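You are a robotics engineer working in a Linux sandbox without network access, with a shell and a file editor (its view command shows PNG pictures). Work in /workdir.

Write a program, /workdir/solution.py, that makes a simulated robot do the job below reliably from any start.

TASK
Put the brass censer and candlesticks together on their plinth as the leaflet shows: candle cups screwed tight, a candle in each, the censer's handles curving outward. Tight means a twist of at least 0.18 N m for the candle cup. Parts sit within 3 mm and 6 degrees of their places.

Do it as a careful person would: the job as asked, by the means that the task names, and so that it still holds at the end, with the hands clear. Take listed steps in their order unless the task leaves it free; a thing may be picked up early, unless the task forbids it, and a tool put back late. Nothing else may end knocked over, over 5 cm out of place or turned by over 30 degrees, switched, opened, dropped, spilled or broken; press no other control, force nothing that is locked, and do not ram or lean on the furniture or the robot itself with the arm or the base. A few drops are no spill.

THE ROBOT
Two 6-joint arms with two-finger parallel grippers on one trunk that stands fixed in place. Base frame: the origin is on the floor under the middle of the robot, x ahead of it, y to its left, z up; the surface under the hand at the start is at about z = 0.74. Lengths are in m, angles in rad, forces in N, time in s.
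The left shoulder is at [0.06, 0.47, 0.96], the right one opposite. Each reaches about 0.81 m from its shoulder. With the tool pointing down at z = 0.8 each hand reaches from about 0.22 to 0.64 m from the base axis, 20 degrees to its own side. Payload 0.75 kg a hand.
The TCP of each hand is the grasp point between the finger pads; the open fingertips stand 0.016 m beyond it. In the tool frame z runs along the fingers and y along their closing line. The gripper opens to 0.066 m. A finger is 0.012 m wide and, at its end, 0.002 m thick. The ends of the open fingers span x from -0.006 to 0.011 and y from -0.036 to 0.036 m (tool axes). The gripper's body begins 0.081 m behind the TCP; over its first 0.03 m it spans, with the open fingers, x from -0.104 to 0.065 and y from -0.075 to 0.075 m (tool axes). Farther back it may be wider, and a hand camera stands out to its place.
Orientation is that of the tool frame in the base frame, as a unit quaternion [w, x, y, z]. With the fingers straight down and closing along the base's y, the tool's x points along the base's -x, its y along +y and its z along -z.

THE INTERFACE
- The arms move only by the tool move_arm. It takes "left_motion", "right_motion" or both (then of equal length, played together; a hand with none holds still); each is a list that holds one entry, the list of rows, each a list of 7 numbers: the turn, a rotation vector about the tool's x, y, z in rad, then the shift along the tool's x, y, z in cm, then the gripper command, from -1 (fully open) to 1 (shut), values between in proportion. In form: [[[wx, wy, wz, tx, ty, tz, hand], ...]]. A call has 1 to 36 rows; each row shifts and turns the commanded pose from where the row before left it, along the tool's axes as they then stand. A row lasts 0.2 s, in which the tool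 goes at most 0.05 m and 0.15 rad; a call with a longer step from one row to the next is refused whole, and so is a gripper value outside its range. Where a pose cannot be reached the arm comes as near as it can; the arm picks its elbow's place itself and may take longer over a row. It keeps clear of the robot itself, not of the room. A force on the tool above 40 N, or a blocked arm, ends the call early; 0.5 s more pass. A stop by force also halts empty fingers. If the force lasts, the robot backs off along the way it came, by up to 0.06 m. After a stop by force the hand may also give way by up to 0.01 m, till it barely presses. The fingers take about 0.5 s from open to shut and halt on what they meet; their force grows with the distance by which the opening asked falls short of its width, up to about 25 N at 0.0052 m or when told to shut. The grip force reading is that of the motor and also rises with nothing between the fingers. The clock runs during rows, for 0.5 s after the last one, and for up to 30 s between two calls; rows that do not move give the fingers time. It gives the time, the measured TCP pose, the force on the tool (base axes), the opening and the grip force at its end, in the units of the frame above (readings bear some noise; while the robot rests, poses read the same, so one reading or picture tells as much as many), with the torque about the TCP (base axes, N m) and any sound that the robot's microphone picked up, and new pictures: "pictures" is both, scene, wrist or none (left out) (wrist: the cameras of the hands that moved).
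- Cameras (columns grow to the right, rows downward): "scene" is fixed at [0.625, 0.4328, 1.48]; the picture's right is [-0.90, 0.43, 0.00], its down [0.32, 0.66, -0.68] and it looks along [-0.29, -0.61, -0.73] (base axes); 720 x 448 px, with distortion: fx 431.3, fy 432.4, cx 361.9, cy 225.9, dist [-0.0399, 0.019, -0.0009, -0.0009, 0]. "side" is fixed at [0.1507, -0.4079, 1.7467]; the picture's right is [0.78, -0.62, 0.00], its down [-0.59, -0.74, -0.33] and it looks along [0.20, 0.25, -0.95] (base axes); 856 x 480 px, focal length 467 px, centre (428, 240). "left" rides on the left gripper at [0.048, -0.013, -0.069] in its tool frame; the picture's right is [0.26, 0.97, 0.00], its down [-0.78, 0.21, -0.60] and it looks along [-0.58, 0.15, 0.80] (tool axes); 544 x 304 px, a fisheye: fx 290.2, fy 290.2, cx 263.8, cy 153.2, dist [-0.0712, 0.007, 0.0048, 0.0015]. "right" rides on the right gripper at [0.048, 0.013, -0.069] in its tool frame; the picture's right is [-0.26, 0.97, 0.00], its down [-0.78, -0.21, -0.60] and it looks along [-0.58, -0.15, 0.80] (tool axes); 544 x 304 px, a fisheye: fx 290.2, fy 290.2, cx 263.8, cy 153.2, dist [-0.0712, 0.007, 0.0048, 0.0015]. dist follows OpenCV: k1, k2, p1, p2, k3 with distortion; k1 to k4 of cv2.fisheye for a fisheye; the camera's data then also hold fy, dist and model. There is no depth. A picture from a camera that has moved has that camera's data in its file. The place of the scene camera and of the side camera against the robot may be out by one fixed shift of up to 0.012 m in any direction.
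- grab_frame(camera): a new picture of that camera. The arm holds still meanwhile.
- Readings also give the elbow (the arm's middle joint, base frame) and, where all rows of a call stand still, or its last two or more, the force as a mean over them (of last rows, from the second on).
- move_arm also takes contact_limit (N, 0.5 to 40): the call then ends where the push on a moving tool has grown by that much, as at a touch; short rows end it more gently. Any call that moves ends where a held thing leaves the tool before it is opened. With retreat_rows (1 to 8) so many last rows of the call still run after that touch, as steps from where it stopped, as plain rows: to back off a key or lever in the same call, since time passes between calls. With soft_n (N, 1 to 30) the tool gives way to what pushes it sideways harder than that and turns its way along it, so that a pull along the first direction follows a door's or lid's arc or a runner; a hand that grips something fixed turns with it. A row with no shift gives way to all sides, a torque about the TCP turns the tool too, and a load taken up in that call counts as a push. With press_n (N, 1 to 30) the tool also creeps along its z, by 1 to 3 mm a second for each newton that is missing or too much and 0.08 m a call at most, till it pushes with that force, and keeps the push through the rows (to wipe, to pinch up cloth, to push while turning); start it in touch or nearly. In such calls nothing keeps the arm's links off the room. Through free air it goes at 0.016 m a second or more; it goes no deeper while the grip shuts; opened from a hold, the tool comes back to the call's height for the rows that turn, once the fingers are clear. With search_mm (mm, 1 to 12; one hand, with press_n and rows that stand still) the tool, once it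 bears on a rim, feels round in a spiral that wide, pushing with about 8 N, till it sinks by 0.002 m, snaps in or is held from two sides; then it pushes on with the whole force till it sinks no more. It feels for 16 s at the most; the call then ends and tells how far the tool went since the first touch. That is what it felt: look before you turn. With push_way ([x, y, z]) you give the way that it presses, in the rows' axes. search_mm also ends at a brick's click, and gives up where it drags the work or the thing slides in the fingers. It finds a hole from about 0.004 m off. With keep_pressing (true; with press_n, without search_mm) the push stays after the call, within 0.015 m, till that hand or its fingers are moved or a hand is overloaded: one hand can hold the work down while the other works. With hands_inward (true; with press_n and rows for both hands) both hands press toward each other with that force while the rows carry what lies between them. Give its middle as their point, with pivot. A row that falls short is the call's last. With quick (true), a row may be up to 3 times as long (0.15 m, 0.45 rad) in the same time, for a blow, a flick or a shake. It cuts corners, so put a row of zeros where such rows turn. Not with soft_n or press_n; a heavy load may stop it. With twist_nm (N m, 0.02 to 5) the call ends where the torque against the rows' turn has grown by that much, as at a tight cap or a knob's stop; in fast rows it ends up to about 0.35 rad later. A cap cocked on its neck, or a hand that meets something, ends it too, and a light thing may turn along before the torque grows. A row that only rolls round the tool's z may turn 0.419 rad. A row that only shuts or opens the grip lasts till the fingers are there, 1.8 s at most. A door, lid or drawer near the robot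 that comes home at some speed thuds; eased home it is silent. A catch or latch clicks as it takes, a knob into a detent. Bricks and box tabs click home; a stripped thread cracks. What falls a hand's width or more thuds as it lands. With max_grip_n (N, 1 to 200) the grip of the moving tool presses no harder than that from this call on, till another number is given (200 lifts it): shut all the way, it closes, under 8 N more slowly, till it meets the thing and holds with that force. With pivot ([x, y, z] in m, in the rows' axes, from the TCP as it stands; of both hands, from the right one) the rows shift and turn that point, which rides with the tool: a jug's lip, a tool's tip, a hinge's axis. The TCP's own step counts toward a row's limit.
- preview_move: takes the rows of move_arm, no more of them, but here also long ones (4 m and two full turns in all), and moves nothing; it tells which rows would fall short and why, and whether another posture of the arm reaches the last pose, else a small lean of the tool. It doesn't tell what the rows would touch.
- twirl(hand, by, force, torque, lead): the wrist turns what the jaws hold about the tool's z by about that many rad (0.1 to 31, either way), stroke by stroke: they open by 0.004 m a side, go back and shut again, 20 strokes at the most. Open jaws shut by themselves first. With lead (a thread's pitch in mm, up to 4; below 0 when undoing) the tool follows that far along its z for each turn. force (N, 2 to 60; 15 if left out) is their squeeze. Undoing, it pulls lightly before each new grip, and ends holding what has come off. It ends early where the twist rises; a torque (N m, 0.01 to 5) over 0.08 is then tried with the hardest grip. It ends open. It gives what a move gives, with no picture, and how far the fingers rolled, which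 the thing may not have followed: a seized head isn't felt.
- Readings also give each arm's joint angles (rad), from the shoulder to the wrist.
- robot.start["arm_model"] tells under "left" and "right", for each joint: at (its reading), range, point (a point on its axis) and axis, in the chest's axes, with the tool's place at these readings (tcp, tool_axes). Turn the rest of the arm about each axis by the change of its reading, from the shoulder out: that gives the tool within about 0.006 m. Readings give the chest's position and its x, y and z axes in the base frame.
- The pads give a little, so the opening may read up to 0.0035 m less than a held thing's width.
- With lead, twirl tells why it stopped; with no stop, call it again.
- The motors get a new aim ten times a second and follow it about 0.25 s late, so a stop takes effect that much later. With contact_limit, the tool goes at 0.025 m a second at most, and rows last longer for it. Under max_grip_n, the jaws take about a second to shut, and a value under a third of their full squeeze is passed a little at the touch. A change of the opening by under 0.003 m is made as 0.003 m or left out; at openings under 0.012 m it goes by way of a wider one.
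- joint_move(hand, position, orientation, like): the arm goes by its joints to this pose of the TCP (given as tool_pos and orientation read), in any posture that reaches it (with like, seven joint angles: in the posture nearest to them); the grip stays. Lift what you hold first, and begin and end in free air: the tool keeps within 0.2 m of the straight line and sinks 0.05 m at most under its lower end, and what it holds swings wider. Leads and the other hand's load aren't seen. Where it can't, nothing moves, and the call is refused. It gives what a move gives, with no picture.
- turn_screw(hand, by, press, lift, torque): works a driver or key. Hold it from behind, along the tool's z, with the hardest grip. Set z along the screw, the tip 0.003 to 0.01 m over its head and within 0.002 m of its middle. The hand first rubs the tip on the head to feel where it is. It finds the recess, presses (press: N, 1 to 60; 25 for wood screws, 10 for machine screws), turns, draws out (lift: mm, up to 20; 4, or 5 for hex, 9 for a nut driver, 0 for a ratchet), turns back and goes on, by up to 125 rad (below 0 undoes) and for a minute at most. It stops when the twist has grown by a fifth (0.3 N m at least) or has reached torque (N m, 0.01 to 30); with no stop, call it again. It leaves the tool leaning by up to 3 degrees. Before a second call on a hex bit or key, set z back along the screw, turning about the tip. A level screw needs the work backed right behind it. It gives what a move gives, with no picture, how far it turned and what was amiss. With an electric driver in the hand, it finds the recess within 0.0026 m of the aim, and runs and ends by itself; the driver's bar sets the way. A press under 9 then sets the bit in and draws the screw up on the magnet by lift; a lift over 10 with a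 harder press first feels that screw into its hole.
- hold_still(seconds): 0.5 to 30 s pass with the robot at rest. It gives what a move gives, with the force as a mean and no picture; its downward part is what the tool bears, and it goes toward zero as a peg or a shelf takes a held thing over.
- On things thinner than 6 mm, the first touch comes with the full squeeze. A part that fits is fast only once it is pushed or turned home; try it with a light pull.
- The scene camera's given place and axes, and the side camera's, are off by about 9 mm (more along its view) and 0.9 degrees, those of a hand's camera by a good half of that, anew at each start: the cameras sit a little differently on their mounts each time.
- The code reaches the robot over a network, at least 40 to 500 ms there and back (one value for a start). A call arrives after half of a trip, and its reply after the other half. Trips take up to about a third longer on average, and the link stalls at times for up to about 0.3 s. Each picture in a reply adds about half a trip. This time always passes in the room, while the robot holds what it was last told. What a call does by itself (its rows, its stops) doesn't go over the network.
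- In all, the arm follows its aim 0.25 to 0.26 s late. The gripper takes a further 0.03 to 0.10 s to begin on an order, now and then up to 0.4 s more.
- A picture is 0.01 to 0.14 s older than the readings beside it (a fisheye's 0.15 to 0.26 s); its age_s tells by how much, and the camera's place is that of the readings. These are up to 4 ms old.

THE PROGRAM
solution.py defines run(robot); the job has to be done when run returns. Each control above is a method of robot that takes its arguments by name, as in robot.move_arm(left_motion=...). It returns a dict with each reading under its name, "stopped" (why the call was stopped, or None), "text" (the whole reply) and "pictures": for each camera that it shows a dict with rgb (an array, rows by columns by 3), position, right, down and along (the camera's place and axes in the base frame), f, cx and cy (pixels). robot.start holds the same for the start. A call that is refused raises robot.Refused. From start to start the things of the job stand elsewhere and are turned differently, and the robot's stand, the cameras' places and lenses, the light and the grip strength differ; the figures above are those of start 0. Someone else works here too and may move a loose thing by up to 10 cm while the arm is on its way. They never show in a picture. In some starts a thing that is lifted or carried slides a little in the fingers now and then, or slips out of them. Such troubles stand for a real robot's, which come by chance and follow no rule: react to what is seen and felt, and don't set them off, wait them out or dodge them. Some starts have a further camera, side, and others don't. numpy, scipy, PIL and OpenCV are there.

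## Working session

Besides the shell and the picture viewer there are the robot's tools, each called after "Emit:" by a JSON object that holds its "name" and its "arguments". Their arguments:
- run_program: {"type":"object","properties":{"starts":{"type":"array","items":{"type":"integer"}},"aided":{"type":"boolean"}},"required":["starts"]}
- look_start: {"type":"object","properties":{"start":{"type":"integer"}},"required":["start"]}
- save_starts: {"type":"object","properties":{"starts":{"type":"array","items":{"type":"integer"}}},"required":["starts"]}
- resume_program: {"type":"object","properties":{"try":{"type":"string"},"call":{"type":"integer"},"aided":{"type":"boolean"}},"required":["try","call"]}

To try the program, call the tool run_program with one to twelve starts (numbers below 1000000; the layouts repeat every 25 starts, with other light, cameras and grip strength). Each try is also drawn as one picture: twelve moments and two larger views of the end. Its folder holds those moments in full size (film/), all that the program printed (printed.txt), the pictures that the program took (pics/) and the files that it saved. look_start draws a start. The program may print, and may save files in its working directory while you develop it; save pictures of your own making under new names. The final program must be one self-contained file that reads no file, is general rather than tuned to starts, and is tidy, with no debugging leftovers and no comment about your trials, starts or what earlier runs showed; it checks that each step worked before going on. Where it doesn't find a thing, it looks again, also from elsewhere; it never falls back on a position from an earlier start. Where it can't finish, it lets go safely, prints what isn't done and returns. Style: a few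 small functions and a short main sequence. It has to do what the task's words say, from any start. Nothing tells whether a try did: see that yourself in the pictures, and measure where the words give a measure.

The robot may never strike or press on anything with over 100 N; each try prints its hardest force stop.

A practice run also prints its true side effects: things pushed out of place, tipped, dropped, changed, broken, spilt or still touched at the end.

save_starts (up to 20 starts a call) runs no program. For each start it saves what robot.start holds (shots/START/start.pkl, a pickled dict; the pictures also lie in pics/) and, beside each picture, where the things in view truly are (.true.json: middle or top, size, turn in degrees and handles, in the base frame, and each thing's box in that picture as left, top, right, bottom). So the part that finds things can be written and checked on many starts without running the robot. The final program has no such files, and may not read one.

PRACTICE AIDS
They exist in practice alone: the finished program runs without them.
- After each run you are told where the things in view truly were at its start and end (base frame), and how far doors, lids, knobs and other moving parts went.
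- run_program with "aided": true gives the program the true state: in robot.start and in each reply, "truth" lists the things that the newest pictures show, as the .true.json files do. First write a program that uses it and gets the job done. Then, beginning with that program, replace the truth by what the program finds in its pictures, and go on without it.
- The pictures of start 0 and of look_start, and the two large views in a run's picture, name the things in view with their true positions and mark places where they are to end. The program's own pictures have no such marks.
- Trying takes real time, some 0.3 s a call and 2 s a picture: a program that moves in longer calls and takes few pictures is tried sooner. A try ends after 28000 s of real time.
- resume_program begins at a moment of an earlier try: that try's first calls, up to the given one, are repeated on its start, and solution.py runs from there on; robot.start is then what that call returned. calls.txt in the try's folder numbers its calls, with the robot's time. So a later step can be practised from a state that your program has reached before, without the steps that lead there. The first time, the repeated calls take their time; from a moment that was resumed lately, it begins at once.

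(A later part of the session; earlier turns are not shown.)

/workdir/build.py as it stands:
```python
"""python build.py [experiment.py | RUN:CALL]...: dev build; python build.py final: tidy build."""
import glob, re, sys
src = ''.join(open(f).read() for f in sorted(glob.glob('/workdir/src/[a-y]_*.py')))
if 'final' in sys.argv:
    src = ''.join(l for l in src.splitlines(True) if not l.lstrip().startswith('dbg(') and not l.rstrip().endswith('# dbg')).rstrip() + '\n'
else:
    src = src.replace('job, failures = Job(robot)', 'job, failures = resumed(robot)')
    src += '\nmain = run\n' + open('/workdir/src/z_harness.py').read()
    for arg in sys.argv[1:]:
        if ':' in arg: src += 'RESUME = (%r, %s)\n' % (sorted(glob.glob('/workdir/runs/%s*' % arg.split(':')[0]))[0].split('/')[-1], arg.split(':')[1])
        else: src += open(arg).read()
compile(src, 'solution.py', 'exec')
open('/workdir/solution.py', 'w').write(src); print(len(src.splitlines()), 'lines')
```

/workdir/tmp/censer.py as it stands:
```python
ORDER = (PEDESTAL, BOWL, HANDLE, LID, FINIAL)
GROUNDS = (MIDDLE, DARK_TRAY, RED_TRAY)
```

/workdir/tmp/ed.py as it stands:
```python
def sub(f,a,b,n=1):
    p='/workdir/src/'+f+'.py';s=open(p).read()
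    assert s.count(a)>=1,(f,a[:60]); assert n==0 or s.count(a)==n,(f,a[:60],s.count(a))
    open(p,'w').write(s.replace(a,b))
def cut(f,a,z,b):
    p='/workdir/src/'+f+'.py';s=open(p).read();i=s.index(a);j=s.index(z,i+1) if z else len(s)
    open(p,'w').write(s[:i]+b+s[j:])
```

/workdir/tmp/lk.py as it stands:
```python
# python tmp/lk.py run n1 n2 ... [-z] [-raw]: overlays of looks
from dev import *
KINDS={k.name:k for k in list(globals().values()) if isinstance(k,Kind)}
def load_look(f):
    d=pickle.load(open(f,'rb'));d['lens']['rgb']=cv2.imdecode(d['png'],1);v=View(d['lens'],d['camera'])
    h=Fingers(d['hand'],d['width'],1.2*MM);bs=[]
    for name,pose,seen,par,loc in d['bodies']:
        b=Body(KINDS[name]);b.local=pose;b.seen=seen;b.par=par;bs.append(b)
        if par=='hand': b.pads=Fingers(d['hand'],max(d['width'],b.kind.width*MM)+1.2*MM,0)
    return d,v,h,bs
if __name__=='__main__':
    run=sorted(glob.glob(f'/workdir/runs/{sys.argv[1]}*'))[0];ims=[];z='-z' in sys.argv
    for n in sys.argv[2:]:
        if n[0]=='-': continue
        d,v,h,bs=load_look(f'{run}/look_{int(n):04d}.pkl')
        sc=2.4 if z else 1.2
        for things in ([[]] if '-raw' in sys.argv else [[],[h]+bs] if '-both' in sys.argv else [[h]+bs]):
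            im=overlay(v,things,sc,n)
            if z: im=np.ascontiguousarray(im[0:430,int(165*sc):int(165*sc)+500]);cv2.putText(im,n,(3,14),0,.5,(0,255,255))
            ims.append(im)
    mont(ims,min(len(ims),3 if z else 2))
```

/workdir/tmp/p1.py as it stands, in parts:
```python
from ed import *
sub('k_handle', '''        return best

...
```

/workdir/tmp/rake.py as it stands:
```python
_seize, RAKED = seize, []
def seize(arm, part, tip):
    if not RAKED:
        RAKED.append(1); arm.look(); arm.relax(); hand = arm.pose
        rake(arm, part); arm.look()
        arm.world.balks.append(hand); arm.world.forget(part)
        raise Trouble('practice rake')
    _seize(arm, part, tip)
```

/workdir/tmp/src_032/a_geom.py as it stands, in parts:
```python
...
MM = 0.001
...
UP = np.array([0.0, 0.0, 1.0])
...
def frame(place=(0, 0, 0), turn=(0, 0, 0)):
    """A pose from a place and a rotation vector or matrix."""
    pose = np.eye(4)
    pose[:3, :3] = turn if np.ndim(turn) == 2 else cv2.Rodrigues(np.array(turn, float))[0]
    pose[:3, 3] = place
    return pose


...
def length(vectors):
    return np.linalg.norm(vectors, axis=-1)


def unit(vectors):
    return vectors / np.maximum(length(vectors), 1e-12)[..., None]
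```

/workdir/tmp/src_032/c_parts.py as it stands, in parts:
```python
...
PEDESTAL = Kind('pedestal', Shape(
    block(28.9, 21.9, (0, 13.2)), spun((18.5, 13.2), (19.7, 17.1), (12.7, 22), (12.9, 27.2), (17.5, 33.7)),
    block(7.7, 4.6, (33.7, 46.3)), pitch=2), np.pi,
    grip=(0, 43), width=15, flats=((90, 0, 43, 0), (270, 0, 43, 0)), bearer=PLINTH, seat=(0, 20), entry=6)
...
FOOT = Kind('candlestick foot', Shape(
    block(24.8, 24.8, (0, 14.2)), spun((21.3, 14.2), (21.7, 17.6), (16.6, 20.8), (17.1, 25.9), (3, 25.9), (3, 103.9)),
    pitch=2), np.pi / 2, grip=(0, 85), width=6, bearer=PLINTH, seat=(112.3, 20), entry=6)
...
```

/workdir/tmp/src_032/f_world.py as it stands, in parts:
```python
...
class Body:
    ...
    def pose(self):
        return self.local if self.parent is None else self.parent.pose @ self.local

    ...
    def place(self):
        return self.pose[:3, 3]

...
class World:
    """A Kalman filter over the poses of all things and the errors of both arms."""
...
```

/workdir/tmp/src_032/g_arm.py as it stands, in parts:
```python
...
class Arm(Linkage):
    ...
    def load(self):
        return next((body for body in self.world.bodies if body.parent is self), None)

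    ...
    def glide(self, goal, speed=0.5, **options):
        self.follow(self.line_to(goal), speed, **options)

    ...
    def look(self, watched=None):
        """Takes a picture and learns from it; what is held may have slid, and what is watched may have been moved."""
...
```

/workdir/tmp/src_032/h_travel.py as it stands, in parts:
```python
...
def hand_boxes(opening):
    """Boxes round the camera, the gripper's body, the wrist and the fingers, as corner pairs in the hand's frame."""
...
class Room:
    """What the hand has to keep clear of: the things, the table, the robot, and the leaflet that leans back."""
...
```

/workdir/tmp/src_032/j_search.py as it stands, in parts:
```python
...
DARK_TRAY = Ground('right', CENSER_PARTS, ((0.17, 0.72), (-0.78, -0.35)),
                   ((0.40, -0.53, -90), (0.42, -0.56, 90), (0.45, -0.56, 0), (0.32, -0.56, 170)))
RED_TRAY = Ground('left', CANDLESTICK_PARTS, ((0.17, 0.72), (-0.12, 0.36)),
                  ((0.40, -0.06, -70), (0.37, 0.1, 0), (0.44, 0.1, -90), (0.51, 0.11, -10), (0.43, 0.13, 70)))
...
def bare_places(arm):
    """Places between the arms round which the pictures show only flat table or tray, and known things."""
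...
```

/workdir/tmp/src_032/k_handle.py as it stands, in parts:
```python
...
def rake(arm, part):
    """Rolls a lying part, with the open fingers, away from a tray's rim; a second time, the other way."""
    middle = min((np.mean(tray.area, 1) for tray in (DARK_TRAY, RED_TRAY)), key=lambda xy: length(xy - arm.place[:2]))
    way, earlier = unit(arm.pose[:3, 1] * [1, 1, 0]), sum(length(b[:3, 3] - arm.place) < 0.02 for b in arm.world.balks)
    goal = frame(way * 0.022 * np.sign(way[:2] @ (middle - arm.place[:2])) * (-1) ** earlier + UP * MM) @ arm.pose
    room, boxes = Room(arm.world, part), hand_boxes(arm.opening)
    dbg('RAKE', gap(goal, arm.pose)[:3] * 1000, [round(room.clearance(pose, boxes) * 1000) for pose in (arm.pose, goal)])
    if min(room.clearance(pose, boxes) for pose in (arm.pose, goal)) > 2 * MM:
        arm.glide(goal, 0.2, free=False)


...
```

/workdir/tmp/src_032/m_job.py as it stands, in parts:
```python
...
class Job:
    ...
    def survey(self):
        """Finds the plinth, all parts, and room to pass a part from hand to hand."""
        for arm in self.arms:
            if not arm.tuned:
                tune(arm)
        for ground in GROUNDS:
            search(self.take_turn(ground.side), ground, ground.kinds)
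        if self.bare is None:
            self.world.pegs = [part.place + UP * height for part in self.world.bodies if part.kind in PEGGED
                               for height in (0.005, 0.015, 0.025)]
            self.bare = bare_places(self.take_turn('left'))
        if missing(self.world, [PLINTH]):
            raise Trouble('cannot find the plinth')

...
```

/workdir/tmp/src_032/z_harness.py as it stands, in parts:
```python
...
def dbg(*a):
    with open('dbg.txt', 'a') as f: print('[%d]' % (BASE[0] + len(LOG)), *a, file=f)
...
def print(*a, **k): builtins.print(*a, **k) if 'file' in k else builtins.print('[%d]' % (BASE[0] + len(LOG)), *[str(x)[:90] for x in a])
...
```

```bash
cd /workdir; cut -c1-150 runs/034_start167/dbg.txt | grep -v "travel\|line"; python - <<'E'
import pickle
st,L=pickle.load(open('/workdir/runs/034_start167/log.pkl','rb'))
print(L[20][2].keys())
E
```

```text
[341] state saved finial
[347] look r [ 1.3  0.5 -0.3 -0.1  0.3  0. ] 
[351] look r [0. 0. 0. 0. 0. 0.] 
[355] look r [-0.2  0.2 -0.1  0.   0.   0.1] 
[359] look r [0. 0. 0. 0. 0. 0.] 
[363] look r [-0.9  0.5  0.7 -0.2 -0.2  0.2] 
[363] examined finial [ 335.12 -609.35] merit 59 [ 342.71 -604.66  753.67] lean 91
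[363] plan finial cost 2.0 9 80 lid
[367] look r [ 0.1  0.1  0.1  0.  -0.  -0. ] fini+66/95
[369] look r [ 0.3  0.1 -0.3 -0.   0.   0. ] fini+67/94
[371] look r [ 0.5  0.1 -0.8 -0.   0.   0. ] fini+67/92
[373] look r [-1.3  1.7 -0.3 -0.1  0.   0. ] fini+59/81
[374] RAKE [ 10.85 -19.14   1.  ] [18, 19]
[376] look r [0. 0. 0. 0. 0. 0.] fini!2/0
[376] TROUBLE practice rake
[376] state saved finial
[381] look r [ 0.   0.6 -0.6 -0.2  0.  -0.1] 
[385] look r [0. 0. 0. 0. 0. 0.] 
[389] look r [0. 0. 0. 0. 0. 0.] 
[393] look r [0. 0. 0. 0. 0. 0.] 
[397] look r [-1.4  2.4  2.9  0.7  0.3  0.3] 
[397] examined finial [ 346.09 -632.54] merit 49 [ 348.35 -631.51  743.  ] lean 29
[397] plan finial cost 1.3 2 30 lid
[402] look r [0. 0. 0. 0. 0. 0.] fini!40/38
[404] look r [0. 0. 0. 0. 0. 0.] fini!38/44
[404] TROUBLE the finial is not where it was
[404] state saved finial
[409] look r [-0.1  0.4 -0.4 -0.3 -0.  -0.1] 
[413] look r [0. 0. 0. 0. 0. 0.] 
[417] look r [0. 0. 0. 0. 0. 0.] 
[421] look r [0. 0. 0. 0. 0. 0.] 
[425] look r [-0.6  1.6  1.9  0.4  0.   0.1] 
[425] examined finial [ 347.55 -633.59] merit 48 [ 343.4  -634.94  742.83] lean 7
[430] look r [0.1 1.  0.7 0.4 0.  0. ] 
[435] look r [0. 0. 0. 0. 0. 0.] 
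[439] look r [0. 0. 0. 0. 0. 0.] 
[443] look r [0. 0. 0. 0. 0. 0.] 
[447] look r [-0.3  1.   1.3  0.1 -0.   0. ] 
[447] examined finial [ 347.09 -626.78] merit 60 [ 352.91 -625.77  759.47] lean 107
[447] plan finial cost 2.2 23 80 lid
[451] look r [ 0.   1.   0.2 -0.2 -0.3 -0.3] fini+67/94
[453] look r [-0.1 -0.4 -0.   0.  -0.1  0. ] fini+65/82
[455] look r [-0.  -0.3 -0.2  0.1 -0.1  0.1] fini+60/76
[457] look r [0. 0. 0. 0. 0. 0.] fini!10/2
[457] pick off [ 2.74 -2.49  5.52]
[459] look r [0. 0. 0. 0. 0. 0.] fini!12/2
[461] pick off [0.48 0.66 0.64]
[463] closed 18.9 33.2
[464] look r [0. 0. 0. 0. 0. 0.] fini!49/72
[466] look r [0. 0. 0. 0. 0. 0.] fini+70/77
[466] in hand True [ 3.33  1.   -3.03  0.05  6.42 -2.98] 18.9
[471] look r [ 0.4  0.3 -0.5  0.8 -0.5  0.5] lid+79/93 bowl+69/91 fini+73/73
[473] look r [ 0.   0.4 -0.2 -0.1 -0.  -0. ] bowl+71/83 fini+74/73
[475] look r [ 0.1  0.1  0.3  0.  -0.   0. ] fini+70/71
[477] look r [-0.1  0.1  0.3  0.   0.  -0. ] fini+72/76
[481]   down 0 0 [-0.09  0.33  6.91 -0.18  0.6   0.36]
[482]   down 0 0 [-0.24  0.16  3.69  0.08 -0.11  0.03]
[483]   down 1 0 [-0.25  0.33  2.81 -0.33 -0.34 -0.21]
[484]   down 2 0 [ 0.04  0.45  2.62 -0.52 -0.53 -0.25]
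[486] look r [ 0.   0.4  0.7 -0.  -0.1 -0.1] hand+80/99 fini+69/69
[486] lowered finial 0 [ 0.39  0.91  3.61 -0.56 -0.37 -0.36]
[488] look r [-0.5 -0.1  0.3 -0.   0.   0.1] lid+78/94 bowl+69/92 hand+74/99 fini+75/76
[490] look r [ 0.4 -0.3  0.4  0.1  0.1 -0.1] lid+84/93 bowl+74/99 pede+70/57 hand+85/99 fini+77/92
[490] left finial True [0.38 0.37 1.98] 2.2
[495] look r [ 0.2  1.3 -0.6  0.1  0.2  0.1] lid+81/94 bowl+73/92 hand+72/89 hand+73/88 fini+76/94
[499] look r [-0.2 -0.5 -0.4  0.2 -0.1  0.1] lid+78/92 bowl+75/89 pede+74/95 hand+84/94 fini+77/88
[503] look r [-1.6  1.  -0.6  0.  -0.1 -0.1] lid+78/96 bowl+75/95 pede+77/71 hand+78/80 fini+59/50
[507] look r [ 0.4  0.3 -0.6  0.   0.  -0.1] lid+81/98 bowl+69/90 pede+65/85 hand+82/99 hand+81/95 fini+79/84
[512] look r [ 0.2  0.4 -0.6  0.1  0.1  0. ] lid+84/99 bowl+75/95 hand+76/86 fini+70/87
dict_keys(['stopped', 'text', 'clock', 'left_tool_pos', 'left_orientation', 'left_contact_force', 'left_moment', 'left_gripper_width', 'left_finger_force', 'left_joint angles', 'left_elbow', 'right_tool_pos', 'right_orientation', 'right_contact_force', 'right_moment', 'right_gripper_width', 'right_finger_force', 'right_joint angles', 'right_elbow', "right joints allow a turn about the tool's z of", 'chest position', 'chest axes'])
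```

```bash
cd /workdir/tmp; cat ov.py | head -30; python ov.py 034_start167:347,363,373,376,397,447; cat ../src/i_find.py ../src/i_stray.py
```

```text
from lk import *
ims=[]
for a in sys.argv[1:]:
  r,ns=a.split(':');run=sorted(glob.glob(f'/workdir/runs/{r}*'))[0];fs=sorted(glob.glob(run+'/look_*.pkl'))
  for n in ns.split(','):
    f=[f for f in fs if int(f[-8:-4])<=int(n)][-1];d,v,h,bs=load_look(f);ims.append(overlay(v,[h]+bs,.9,f[-8:-4]))
mont(ims,3)
# ---------------------------------------------------------------- finding things

def seeds(view, kind, places, others):
    """Poses among the places at which the kind's material fills its shape in the view, the best first."""
    shape, rated = kind.shape, []
    places = places[view.shows(places + shape.middle) & (length(places - view.eye) < 0.38 + shape.size / 3)]
    places = places[~hidden(view.eye, places + shape.middle + 0.2 * unit(places + shape.middle - view.eye), others)]
    for angle in np.arange(0, kind.period or 0.1, 25 * DEG) if len(places) else ():
        spokes = apply(frame(turn=UP * angle), shape.dots[::1 + len(shape.dots) // 30] - shape.middle)
        inside, around = (view.sample(view.matter[kind.matter], view.project(
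            places[:, None] + shape.middle + reach * spokes)).mean(1) for reach in (0.6, 1.6))
        rated += [(rate, frame(place, UP * angle)) for rate, place in zip(inside - 0.4 * around, places) if rate > 0.35]
    return [pose for _, pose in sorted(rated, key=lambda pair: -pair[0])[:120]]


def guesses(view, kind, area, others):
    """A few rough poses within the area (x range, y range) at which the kind's rim lies on the view's edges."""
    spacing = max(0.014, kind.shape.size / 5)
    level = TABLE if kind is PLINTH else TRAY
    places = np.stack(np.meshgrid(*(np.arange(*ends, spacing) for ends in area), [level]), -1).reshape(-1, 3)
    spread = spread_of(np.array([1, 1, 0]) * spacing / MM / 2.5, (0, 0, 10 * bool(kind.period)))
    rated, best = [], []
    for pose in seeds(view, kind, places, others):
        trace = Trace(view, kind, pose, others, most=60)
        if trace.rim.sum() >= 12:
            nudge = trace.seek(spread, 150)
            rated.append((trace.rate(nudge[None], 2.5)[0] * min(1, trace.extent / 120), nudged(pose, nudge)))
    for _, pose in sorted(rated, key=lambda pair: -pair[0]):
        if sum(length(pose[:3, 3] - other[:3, 3]) < spacing for other in best) < 1 + bool(kind.period):
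            best.append(pose)
    return best[:6]


def merit(view, kind, found):
    """How sure a fit is of a thing that stands free: its edges met, its material, and enough of it in sight."""
    if found is None:
        return 0
    hull = cv2.convexHull(np.float32(view.project(apply(found.pose, kind.shape.dots))))
    return found.met * found.border * min(1, found.extent / (0.75 * cv2.arcLength(hull, True)))


def printed(view, place):
    """Whether a place at the back lies amid white paper in the view, as the pictures on the leaflet do."""
    ring = place + 0.04 * np.array(turned(np.eye(4), 0))[None, :, :3, 0]
    return place[0] > 0.55 and view.sample(view.matter['paper'], view.project(ring)).mean() > 0.12


def matches(arm, view, kinds, area, least):
    """The merit, kind and pose of each likely thing in the view that is not known yet, the surest first."""
    world, found = arm.world, []
    others = [arm.fingers(), *world.bodies]
    for kind in kinds:
        for pose in guesses(view, kind, area, others):
            link = world.motion(arm, pose[:3, 3])
            spread = link @ world.cov @ link.T + spread_of((3, 3, 1.5), (0.3, 0.3, 4))
            fitted = fit(view, kind, pose, spread, others)
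            if (rate := merit(view, kind, fitted)) > least and not printed(view, pose[:3, 3]):
                ray = fitted.pose[:3, 3] - view.eye
                place = view.eye + ray * (pose[2, 3] - view.eye[2]) / ray[2]
                found.append((rate, kind, frame(place, UP * heading(fitted.pose))))
            dbg('match', kind.name, pose[:2, 3] * 1000, round(float(rate), 2)) if rate > 0.45 else 0
    return sorted(found, key=lambda match: -match[0])


def covered(view, kind, pose, bodies):
    """Whether a known thing takes up the place of this one in the view."""
    middle = view.project(apply(pose, kind.shape.middle))
    hulls = (cv2.convexHull(np.float32(view.project(body.dots))) for body in bodies if body.kind not in RACKED)
    return any(cv2.pointPolygonTest(hull, middle.tolist(), False) >= 0 for hull in hulls)


def missing(world, kinds):
    return [kind for kind in kinds if len(world.of_kind(kind)) < 1 + (kind in PAIRS)]


def discover(arm, view, kinds, area, least):
    """Notes the missing things that show in the view, and drops the loose ones that are not there after all."""
    world = arm.world
    for body in world.bodies:
        laden = body.root.kind is PLINTH and any(b.parent is body.root for b in world.bodies)
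        if body.misses >= min(2, body.sightings) and body.seen is False and not laden:
            dbg('forget', body.kind.name)
            world.forget(body)
    for _, kind, pose in matches(arm, view, missing(world, kinds), area, least):
        if missing(world, [kind]) and (kind is PLINTH or not covered(view, kind, pose, world.bodies)):
            spread = spread_of((4, 4, 0.3 if kind is PLINTH else 1.5), (0.1, 0.1, 4))
            body = world.put(Body(kind), None, pose, spread)
            if not world.measure(arm, view, body):
                world.forget(body)


def recognise(arm, view, kind, parent, seat, least=0.4):
    """Notes a missing part if it stands at this pose on the parent, and which way round."""
    world, spread = arm.world, spread_of((1, 1, 0.7 + kind.thread / 2), (1.5, 1.5, 3))
    poses = [parent.pose @ seat @ frame(turn=UP * turn) for turn in (0, np.pi)]
    if missing(world, [kind]) and all(length(b.place - poses[0][:3, 3]) > 0.02 for b in world.of_kind(kind)):
        fits = [fit(view, kind, pose, spread, [arm.fingers(), *world.bodies]) for pose in poses]
        rates = [found.met * found.border if found else 0 for found in fits]
        dbg('recognise', kind.name, np.round(rates, 2))
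        if max(rates) > least:
            world.measure(arm, view, world.put(Body(kind), parent, poses[np.argmax(rates)], spread))


# ---------------------------------------------------------------- finding a part in any attitude

def unexplained(view, kind, bodies):
    """How much each pixel looks like the kind's material; undecided where known things of that material are."""
    image = view.matter[kind.matter].copy()
    if kind.matter == 'wax':
        image = ramp(image, 0.5, 0.9)
    for body in bodies:
        if body.kind.matter == kind.matter:
            hull = cv2.convexHull(np.int32(view.project(body.dots)))
            cv2.fillConvexPoly(image, hull, 0.4)
            cv2.polylines(image, [hull], True, 0.4, 3)
    return image


def patches(view, kind, bodies, area):
    """Places within the area (x range, y range) at which something unknown of the kind's material shows."""
    cell = 0.003
    grid = np.stack(np.meshgrid(*(np.arange(*ends, cell) for ends in area), [TRAY + 0.01]), -1)[:, :, 0]
    shown = view.shows(grid) & (length(grid - view.eye) < 0.42) & (grid[..., 0] > 0.22)
    shown &= view.sample(unexplained(view, kind, bodies), view.project(grid)) > 0.6
    count, labels, stats, _ = cv2.connectedComponentsWithStats(cv2.morphologyEx(
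        np.uint8(shown), cv2.MORPH_OPEN, np.ones((2, 2))))
    sizes = stats[:, cv2.CC_STAT_AREA] * cell ** 2 / kind.shape.size ** 2
    places = [grid[labels == label].mean(0) for label in range(1, count) if 0.035 < sizes[label] < 2]
    return [place for place in places if not printed(view, place)]


def floor_under(points, bodies):
    """The height of the table, or of the plinth's recesses, under each point."""
    level = np.full(points.shape[:-1], TABLE)
    for plinth in (body for body in bodies if body.kind is PLINTH):
        over = (abs(apply(inverse(plinth.pose), points)[..., :2]) < PLINTH.shape.high[:2] - 6 * MM).all(-1)
        level[over] += PEDESTAL.seat[1] * MM
    return level


def attitudes(views, kind, bodies, place, count=800):
    """Differing poses near a place at which a part's shape lies within its material in all views, the best first."""
    shape, draws = kind.shape, np.random.default_rng(0)
    spokes = draws.permutation(shape.dots)[:50] - shape.middle
    images = [cv2.GaussianBlur(unexplained(view, kind, bodies), (0, 0), 2) for view in views]

    def rate(turns, middles):
        points = middles[:, None] + spokes @ np.swapaxes(turns, 1, 2)
        within = np.mean([view.sample(image, view.project(points)) for view, image in zip(views, images)], (0, 2))
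        return within - 20 * np.maximum((floor_under(points, bodies) - points[..., 2]).max(1), 0)

    turns = Rotation.random(count, draws).as_matrix()
    turns[::8] = Rotation.from_rotvec(np.outer(draws.uniform(0, 2 * np.pi, count // 8), UP)).as_matrix()
    middles = [*place[:2], floor_under(place, bodies) + 0.004] - np.outer((turns[:, 2] @ spokes.T).min(1), UP)
    rates = rate(turns, middles)
    for scale in np.geomspace(1, 0.1, 40):
        other_turns = Rotation.from_rotvec(draws.normal(size=(count, 3)) * 0.2 * scale).as_matrix() @ turns
        other_middles = middles + draws.normal(size=(count, 3)) * 0.006 * scale
        other_rates = rate(other_turns, other_middles)
        better = other_rates > rates
        turns[better], middles[better], rates[better] = other_turns[better], other_middles[better], other_rates[better]
    telling, poses = [0, 2] if kind.period > np.pi else [2], []
    for best in np.argsort(-rates):
        if all(length((pose[:3, :3] - turns[best])[:, telling].T).max() > 0.5 for pose in poses):
            poses.append(frame(middles[best] - turns[best] @ shape.middle, turns[best]))
    return poses


def levelled(kind, pose):
    """The pose set upright if it nearly is, or else, for a round part, spun till its y axis lies level."""
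    axis = pose[:3, 2]
    if lean(pose) < 6 * DEG:
        return frame(pose[:3, 3], UP * heading(pose))
    if kind.period:
        return pose
    return frame(pose[:3, 3], UP * np.arctan2(axis[1], axis[0])) @ frame(turn=(0, lean(pose), 0))


def fit_views(views, kind, bodies, pose):
    """Fits a part to several views at once; gives its merit and its pose."""
    noise = spread_of(0.7, 0.2)
    for shift, turn in ((2, 6), (1, 3), (0.3, 0.5)):
        swing = carried(-pose[:3, :3] @ kind.shape.middle)
        spread = swing @ spread_of(shift, turn) @ swing.T
        fits = [fit(view, kind, pose, spread + noise, [view.fingers, *bodies]) for view in views]
        info, told = np.linalg.inv(spread), np.zeros(6)
        for found in filter(None, fits):
            kept = np.linalg.inv(np.eye(6) + found.info @ noise)
            info, told = info + kept @ found.info, told + kept @ found.told
        pose = nudged(pose, np.linalg.solve(info, told))
    return np.mean([found.met * (0.5 + found.border / 2) if found else 0 for found in fits]), pose


def likeliest(views, kind, bodies, place, more):
    """The merit and pose of the part that the views show near a place; more are further poses to be tried."""
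    poses = attitudes(views, kind, bodies, place)[:12]
    middles = np.array([apply(pose, kind.shape.middle) for pose in poses[:3]])
    poses += [frame([x, y, z + 0.002]) for (x, y, _), z in zip(middles, floor_under(middles, bodies))]

    def belief(rate, pose):
        dots = apply(pose, kind.shape.dots)
        astray = abs((dots[:, 2] - floor_under(dots, bodies)).min() - 0.003) - 0.007
        return rate - 0.06 * (lean(pose) > 120 * DEG) - np.clip(10 * astray, 0, 0.1), pose

    return max((belief(*fit_views(views, kind, bodies, pose)) for pose in poses + more), key=lambda pair: pair[0])
```

View /workdir/tmp/a.png

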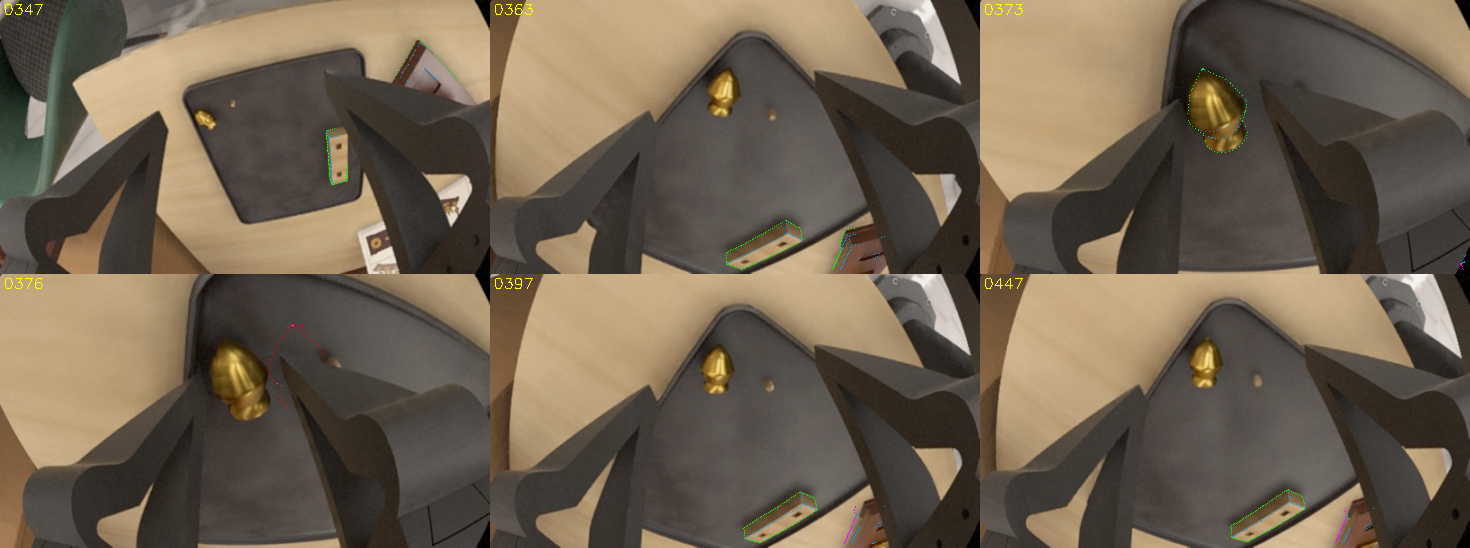

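```bash
cd /workdir; cat src/j_search.py; sed -n 1,60p src/f_world.py
```

```text
# ---------------------------------------------------------------- searching

@dataclass
class Ground:
    """A part of the table with the kinds that stand there and the places (x, y, bearing) to look at it from."""
    side: str
    kinds: tuple
    area: tuple
    lookouts: tuple


MIDDLE = Ground('right', (PLINTH,), ((0.17, 0.72), (-0.45, 0)),
                ((0.36, -0.2, 0), (0.44, -0.2, 80), (0.48, -0.22, -10), (0.42, -0.25, -80)))
DARK_TRAY = Ground('right', CENSER_PARTS, ((0.17, 0.72), (-0.78, -0.35)),
                   ((0.40, -0.53, -90), (0.42, -0.56, 90), (0.45, -0.56, 0), (0.32, -0.56, 170)))
RED_TRAY = Ground('left', CANDLESTICK_PARTS, ((0.17, 0.72), (-0.12, 0.36)),
                  ((0.40, -0.06, -70), (0.37, 0.1, 0), (0.44, 0.1, -90), (0.51, 0.11, -10), (0.43, 0.13, 70)))
GROUNDS = (MIDDLE, DARK_TRAY, RED_TRAY)


def ground_round(place):
    """The ground within a hand's length of a place."""
    x, y = place[:2]
    side, ahead = ('left', -40) if y > -0.06 else ('right', 30 if y > -0.4 else 0)
    return Ground(side, (), ((x - 0.14, x + 0.14), (y - 0.14, y + 0.14)),
                  [(x, y, ahead + turn) for turn in (0, 70, -70)])


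def park(arm):
    y = 0.3 if arm.side == 'left' else -0.42
    if length(arm.place - [0.313, y, TABLE + 0.23]) > 0.045:
        look_at(arm, 0.40, y, 0)


def tune(arm):
    """Learns where an arm's camera sits, and leaves the arm parked."""
    pictures = []
    for bearing in (50, -50, 0):
        look_at(arm, 0.40, 0.2 if arm.side == 'left' else -0.35, bearing * DEG)
        pictures.append(arm.picture())
    arm.mount, arm.tuned = fit_mount(arm.mount, arm.width, pictures), True
    park(arm)


def inspect_rack(arm, rack):
    """Looks along a rack from close by to note what stands in it."""
    kind = RACKED[rack.kind]
    for turn in sorted((90, -90, 60, -120), key=lambda turn: -np.cos(heading(rack.pose) + turn * DEG))[:3]:
        if missing(arm.world, [kind]):
            look_at(arm, *rack.place[:2], heading(rack.pose) + turn * DEG, 0.15)
            view = arm.look(rack)
            for hole in RACK_HOLES if rack.seen else ():
                recognise(arm, view, kind, rack, hole, 0.6 if kind is HANDLE else 0.4)
    if rack.misses > 1:
        arm.world.forget(rack)


def doubtful_places(world, views, kinds, area):
    """Where one of the kinds has been seen only once, or where brass shows that may be a missing one."""
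    places = [body.place for body in world.bodies if body.kind in kinds and body.sightings < 2]
    for view, kind in product(views, missing(world, kinds)):
        for place in patches(view, kind, world.bodies, area) if kind.matter == 'brass' else ():
            if all(length((place - other)[:2]) > 0.04 for other in places):
                places.append(place)
    return places[:8]


def search(arm, ground, kinds):
    """Looks over a ground, from ever new places and from close by, until all of the kinds have been seen twice."""
    world, draws, views = arm.world, np.random.default_rng(len(arm.world.slots)), []

    def look_for_them(least, *lookout):
        if missing(world, kinds) or any(body.sightings < 2 for body in world.bodies if body.kind in kinds):
            look_at(arm, *lookout)
            views.append(arm.look())
            discover(arm, views[-1], kinds, ground.area, least)

    for scatter, least in enumerate((0.58, 0.52, 0.47)):
        views.clear()
        for x, y, bearing in draws.normal(ground.lookouts, scatter * np.array([0.02, 0.03, 25])):
            look_for_them(least, x, y, bearing * DEG)
        for rack in [body for body in world.bodies if body.kind in RACKED and body.kind in kinds]:
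            inspect_rack(arm, rack)
        for place, turn in product(doubtful_places(world, views, kinds, ground.area), (-35, 35)):
            look_for_them(least, *place[:2], bearing_of(arm, place) + turn * DEG, 0.15)


def free_holes(world, kind):
    """The racks, and the poses of the holes in them, that could take a part of this kind."""
    standing = [part for part in world.of_kind(kind) if lean(part.pose) < 30 * DEG]
    return [(rack, rack.pose @ hole) for rack in world.bodies if RACKED.get(rack.kind) is kind for hole in RACK_HOLES
            if all(length(part.place - (rack.pose @ hole)[:3, 3]) > 0.01 for part in standing)]


def examine(arm, kind, place):
    """Looks at a place from four sides, and notes the missing part if it is there in whatever attitude."""
    world, views = arm.world, []
    for turn in (-80, -25, 30, 85):
        look_at(arm, *place[:2], bearing_of(arm, place) + turn * DEG, 0.07 + 0.6 * kind.shape.size)
        views.append(arm.look())
    holes = [pose for _, hole in free_holes(world, kind) for pose in turned(hole, np.pi)]
    rate, pose = likeliest(views, kind, world.bodies, place, holes)
    dbg('examined', kind.name, place[:2] * 1000, 'merit %d' % (100 * rate), pose[:3, 3] * 1000, 'lean %.0f' % (lean(pose) / DEG))
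    if rate > 0.47:
        part = world.put(Body(kind), None, levelled(kind, pose), spread_of(1.5, 1.5))
        if not world.measure(arm, views[-1], part):
            world.forget(part)


def hunt(arm, ground, kind):
    """Looks over a ground for a part that has been dropped or moved, and examines whatever may be it."""
    world, examined = arm.world, []
    for x, y, bearing in ground.lookouts:
        look_at(arm, x, y, bearing * DEG)
        places = patches(arm.look(), kind, world.bodies, ground.area)
        for place in sorted(places, key=lambda place: length(place[:2] - np.mean(ground.area, 1))):
            if missing(world, [kind]) and sum(length(place - other) < 0.02 for other in examined) < 2:
                examine(arm, kind, place)
                examined.append(place)
        if not missing(world, [kind]):
            return


def bare_places(arm):
    """Places between the arms round which the pictures show only flat table or tray, and known things."""
    world, cell = arm.world, 0.004
    grid = np.stack(np.meshgrid(np.arange(0.15, 0.56, cell), np.arange(-0.2, 0.2, cell), [TABLE + 0.002]), -1)[:, :, 0]
    points, shown, rough = grid.reshape(-1, 3), False, False
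    for x, y, bearing in ((0.33, 0.0, -90), (0.36, -0.02, -20), (0.30, 0.0, -150)):
        look_at(arm, x, y, bearing * DEG)
        view = arm.look()
        slope = length(np.concatenate([cv2.blur(s, (3, 3)) for s in view.slopes], -1)) / (view.colour.sum(-1) + 60)
        odd = np.uint8((slope > 0.022) | (cv2.blur(view.matter['wood'] + view.matter['cloth'], (7, 7)) < 0.5))
        for body in world.bodies:
            cv2.fillConvexPoly(odd, hull := cv2.convexHull(np.int32(view.project(body.dots))), 0)
            cv2.polylines(odd, [hull], True, 0, 13)
        clear = view.shows(points) & ~arm.fingers(4 * MM).hides(view.eye, points) & (length(points - view.eye) < 0.45)
        odd = view.sample(cv2.dilate(odd, np.ones((3, 3))), view.project(grid)).ravel() > 0
        shown, rough = shown | clear, rough | clear & odd
    room = cv2.distanceTransform(np.pad(np.uint8(shown & ~rough).reshape(grid.shape[:2]), 1), cv2.DIST_L2, 5)
    np.savez('bare.npz', shown=shown.reshape(grid.shape[:2]), rough=rough.reshape(grid.shape[:2]), room=room)  # dbg
    return grid[(room[1:-1, 1:-1] * cell > 0.042) & (grid[..., 0] > Room(world).dots[:, 0].min() - 0.01)]


# ---------------------------------------------------------------- what is known of the things' places

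def carried(arm_to_point, axes=np.eye(3)):
    """How a point moves and turns with a nudge, given in those axes, of the thing that carries it."""
    return np.vstack([lever(arm_to_point), np.eye(6)[3:]]) @ block_diag(axes, axes)


class Body:
    """A thing with its pose on its parent: another thing, a hand or, with none, the table."""

    def __init__(self, kind):
        self.kind, self.parent, self.local = kind, None, np.eye(4)
        self.seen = None        # in the newest picture: True, False, or None if it was out of sight
        self.gone = False       # whether that picture showed nothing like it in its place
        self.doubted = False    # whether it has to be found anew
        self.sightings, self.misses = 0, 0
        self.origin = None      # its parent and pose before it was last picked up

    @property
    def pose(self):
        return self.local if self.parent is None else self.parent.pose @ self.local

    @property
    def place(self):
        return self.pose[:3, 3]

    @property
    def root(self):
        return self.parent.root if isinstance(self.parent, Body) else self

    def rests_on(self, other):
        return self.parent is other or isinstance(self.parent, Body) and self.parent.rests_on(other)

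    def motion(self, point):
        return carried(point - self.place, np.eye(3) if self.parent is None else self.parent.pose[:3, :3])

    def correct(self, step):
        self.local = nudged(self.local, step)

    @property
    def dots(self):
        return apply(self.pose, self.kind.shape.dots)

    def hides(self, eye, points):
        inward = inverse(self.pose)
        return self.kind.shape.hides(apply(inward, eye), apply(inward, points))


class World:
    """A Kalman filter over the poses of all things and the errors of both arms."""

    def __init__(self):
        self.cov, self.slots, self.bodies = np.zeros((0, 0)), {}, []
        self.back = 0.5         # the farthest x of any thing
        self.pegs = []          # points on the pegs that hold parts on the trays
        self.balks = []         # poses in which a hand failed to take a part
        self.lost = {}          # for each kind, where one was when it went missing

    def reset(self, node, spread):
        """Forgets what was known of a thing or an arm, but for this spread."""
```

```bash
cd /workdir/tmp; cat > p.py <<'E'
from ed import *
sub('f_world','''        self.balks = []  ''','''        self.trays = []         # the x and y of the trays' middles
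        self.balks = []  ''')
cut('k_handle','    middle = min((np.mean(tray.area','    room, boxes = Room(arm.world, part), hand_boxes(arm.opening)','''    inward = (min((middle - arm.place[:2] for middle in arm.world.trays), key=length) / [1.4, 1]) ** 3
    way, earlier = unit(arm.pose[:3, 1] * [1, 1, 0]), sum(length(b[:3, 3] - arm.place) < 0.02 for b in arm.world.balks)
    goal = frame(way * 0.022 * np.sign(way[:2] @ inward) * (-1) ** earlier + UP * MM) @ arm.pose
''')
sub('m_job','''            self.bare = bare_places(''','''            self.world.trays = [np.mean([np.mean(tray.area, 1)] + [body.place[:2] for body in self.world.bodies
                                                                   if body.kind in tray.kinds], 0)
                                for tray in (DARK_TRAY, RED_TRAY)]
            self.bare = bare_places(''')
E
python p.py; cd ..; cat >> tmp/rake.py <<'E'
World.trays = [np.array([.406, -.526]), np.array([.44, .11])]
E
python build.py tmp/censer.py tmp/rake.py 031_start167:341
```

```text
2180 lines
```

Emit:
{"name": "resume_program", "arguments": {"try": "031_start167", "call": 341}}

```text
start 167: the program ran to its end; ended at 953 s after 159 calls; force stops 0; side effects: none; picture: runs/035_start167/film.png
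truly, at the start (base frame, m): rosewood plinth middle [0.424, -0.211, 0.753], turned 52.0 degrees; candlestick foot middle [0.325, 0.165, 0.796], turned -90.0 degrees; candlestick stem middle [0.5, 0.19, 0.772], turned -90.0 degrees; drip pan middle [0.408, 0.165, 0.75], turned -90.0 degrees; red candle middle [0.548, 0.14, 0.777], turned -90.0 degrees; candlestick foot middle [0.325, 0.055, 0.796], turned -90.0 degrees; candlestick stem middle [0.5, 0.03, 0.772], turned -90.0 degrees; drip pan middle [0.408, 0.055, 0.75], turned -90.0 degrees; red candle middle [0.548, 0.08, 0.777], turned -90.0 degrees; censer pedestal middle [0.334, -0.464, 0.767], turned -90.0 degrees; censer bowl middle [0.396, -0.586, 0.769], turned 53.0 degrees; censer handle middle [0.423, -0.456, 0.776], turned -90.0 degrees; censer handle middle [0.483, -0.456, 0.776], turned -90.0 degrees; censer lid middle [0.507, -0.523, 0.765], turned -148.0 degrees; lotus bud finial middle [0.301, -0.56, 0.76], turned -152.0 degrees; candle cup middle [0.485, 0.135, 0.758], turned -90.0 degrees
truly, at the end (base frame, m): rosewood plinth middle [0.423, -0.212, 0.753], turned 52.0 degrees; candlestick foot middle [0.325, 0.165, 0.796], turned -90.0 degrees; candlestick stem middle [0.5, 0.19, 0.772], turned -90.0 degrees; drip pan middle [0.408, 0.165, 0.75], turned -90.0 degrees; red candle middle [0.548, 0.14, 0.777], turned -90.0 degrees; candlestick foot middle [0.325, 0.055, 0.796], turned -90.0 degrees; candlestick stem middle [0.5, 0.03, 0.772], turned -90.0 degrees; drip pan middle [0.408, 0.055, 0.75], turned -90.0 degrees; red candle middle [0.548, 0.08, 0.777], turned -90.0 degrees; censer pedestal middle [0.423, -0.212, 0.783], turned -128.0 degrees; censer bowl middle [0.423, -0.211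, 0.819], turned 52.0 degrees; censer handle middle [0.452, -0.173, 0.844], turned 52.0 degrees; censer handle middle [0.393, -0.249, 0.844], turned -128.0 degrees; censer lid middle [0.422, -0.211, 0.859], turned -125.0 degrees; lotus bud finial middle [0.422, -0.211, 0.885], turned -143.0 degrees; candle cup middle [0.485, 0.135, 0.758], turned -90.0 degrees
[376] practice rake
[412] the finial has left the fingers
[500] real 246 s, cpu 17 s, calls 159
```

```bash
cd /workdir; cut -c1-150 runs/035_start167/dbg.txt | grep -v "travel\|line\|look r"; cd tmp;  python ov.py 035_start167:363,373,376,385,393,397
```

```text
[341] state saved finial
[363] examined finial [ 335.13 -609.13] merit 58 [ 342.09 -603.6   756.9 ] lean 103
[363] plan finial cost 2.7 19 80 lid
[374] RAKE [-10.98  19.06   1.  ] [19, 10]
[376] TROUBLE practice rake
[376] state saved finial
[397] examined finial [ 326.79 -596.27] merit 64 [ 334.02 -590.87  754.36] lean 93
[397] plan finial cost 2.2 0 90 lid
[408] pick off [-0.72  0.27 -1.03]
[410] closed 18.5 32.9
[412] STOP move_arm stopped in row 7 (right hand): the held thing left the tool; the commanded pose is now the measured one
[412] DROP finial [ 336.28 -591.14  785.66]
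[412] TROUBLE the finial has left the fingers
[413] state saved finial
[435] examined finial [ 330.14 -595.55] merit 65 [ 336.9  -589.5   755.53] lean 98
[435] plan finial cost 2.2 2 90 lid
[447] pick off [-1.21  0.63 -1.11]
[449] closed 18.9 33.7
[452] in hand True [ 0.33  0.17 -1.05 -0.03  1.57 -0.22] 18.9
[464]   down 0 0 [ 0.21  0.12 12.   -0.15  0.28  0.17]
[465]   down 0 0 [-0.75  0.08  7.9  -0.14  0.8   0.02]
[466]   down 0 0 [-0.38 -0.03  3.26 -0.06  0.21  0.29]
[467]   down 0 0 [ 0.02 -0.07  1.77 -0.03  0.28  0.11]
[468]   down 1 0 [0.12 0.17 1.59 0.16 0.56 0.04]
[469]   down 2 0 [ 0.26  0.39  1.53  0.42  0.82 -0.1 ]
[471] lowered finial 0 [0.14 0.56 1.58 0.27 0.61 0.01]
[475] left finial True [0.06 0.53 0.85] 2.5
```

View /workdir/tmp/a.png

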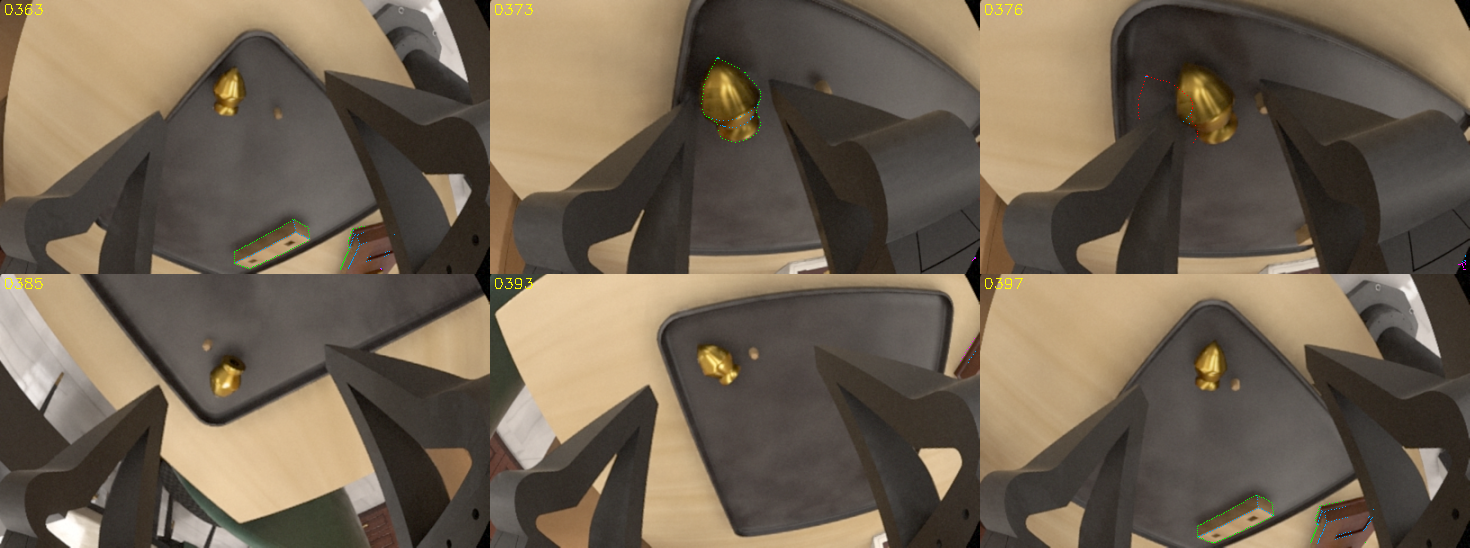

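```bash
cd /workdir; cat > tmp/seek.py <<'E'
ORDER = (PEDESTAL, FOOT)
World.trays = [np.array([.406, -.526]), np.array([.44, .11])]
_lower, SOUGHT = lower, []
def lower(arm, target, entry, searches):
    if entry > 0 and arm.load not in SOUGHT:
        SOUGHT.append(arm.load)
        arm.glide(frame(frame(turn=UP * (1 + 2.2 * len(SOUGHT)))[:3, 0] * 0.0022) @ arm.pose, 0.3); arm.look()
        dbg('FORCED')
        searches = 1
    return _lower(arm, target, entry, searches)
E
python build.py tmp/seek.py 031_start168:126
```

```text
2179 lines
```

Emit:
{"name": "resume_program", "arguments": {"try": "031_start168", "call": 126}}

```text
start 168: the program ran to its end; ended at 806 s after 346 calls; force stops 0; side effects: none; picture: runs/036_start168/film.png
truly, at the start (base frame, m): rosewood plinth middle [0.418, -0.233, 0.753], turned -37.0 degrees; candlestick foot middle [0.275, 0.115, 0.796], turned -90.0 degrees; candlestick stem middle [0.45, 0.14, 0.772], turned -90.0 degrees; drip pan middle [0.358, 0.115, 0.75], turned -90.0 degrees; red candle middle [0.498, 0.09, 0.777], turned -90.0 degrees; candlestick foot middle [0.275, 0.005, 0.796], turned -90.0 degrees; candlestick stem middle [0.45, -0.02, 0.772], turned -90.0 degrees; drip pan middle [0.358, 0.005, 0.75], turned -90.0 degrees; red candle middle [0.498, 0.03, 0.777], turned -90.0 degrees; censer pedestal middle [0.28, -0.505, 0.767], turned -90.0 degrees; censer bowl middle [0.367, -0.632, 0.769], turned 179.0 degrees; censer handle middle [0.37, -0.498, 0.776], turned -90.0 degrees; censer handle middle [0.43, -0.498, 0.776], turned -90.0 degrees; censer lid middle [0.455, -0.6, 0.765], turned -90.0 degrees; lotus bud finial middle [0.455, -0.666, 0.76], turned 80.0 degrees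; candle cup middle [0.435, 0.085, 0.758], turned -90.0 degrees
truly, at the end (base frame, m): rosewood plinth middle [0.418, -0.233, 0.753], turned -37.0 degrees; candlestick foot middle [0.508, -0.3, 0.812], turned -127.0 degrees; candlestick stem middle [0.45, 0.14, 0.772], turned -90.0 degrees; drip pan middle [0.358, 0.115, 0.75], turned -90.0 degrees; red candle middle [0.498, 0.09, 0.777], turned -90.0 degrees; candlestick foot middle [0.329, -0.166, 0.812], turned -127.0 degrees; candlestick stem middle [0.45, -0.02, 0.772], turned -90.0 degrees; drip pan middle [0.358, 0.005, 0.75], turned -90.0 degrees; red candle middle [0.498, 0.03, 0.777], turned -90.0 degrees; censer pedestal middle [0.418, -0.233, 0.783], turned -37.0 degrees; censer bowl middle [0.367, -0.632, 0.769], turned 179.0 degrees; censer handle middle [0.37, -0.499, 0.776], turned -90.0 degrees; censer handle middle [0.43, -0.499, 0.776], turned -90.0 degrees; censer lid middle [0.455, -0.6, 0.765], turned -90.0 degrees; lotus bud finial middle [0.455, -0.666, 0.76], turned 80.0 degrees; candle cup middle [0.435, 0.085, 0.758], turned -90.0 degrees
[334] the candlestick foot does not sit in its place
[472] real 470 s, cpu 17 s, calls 346
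```

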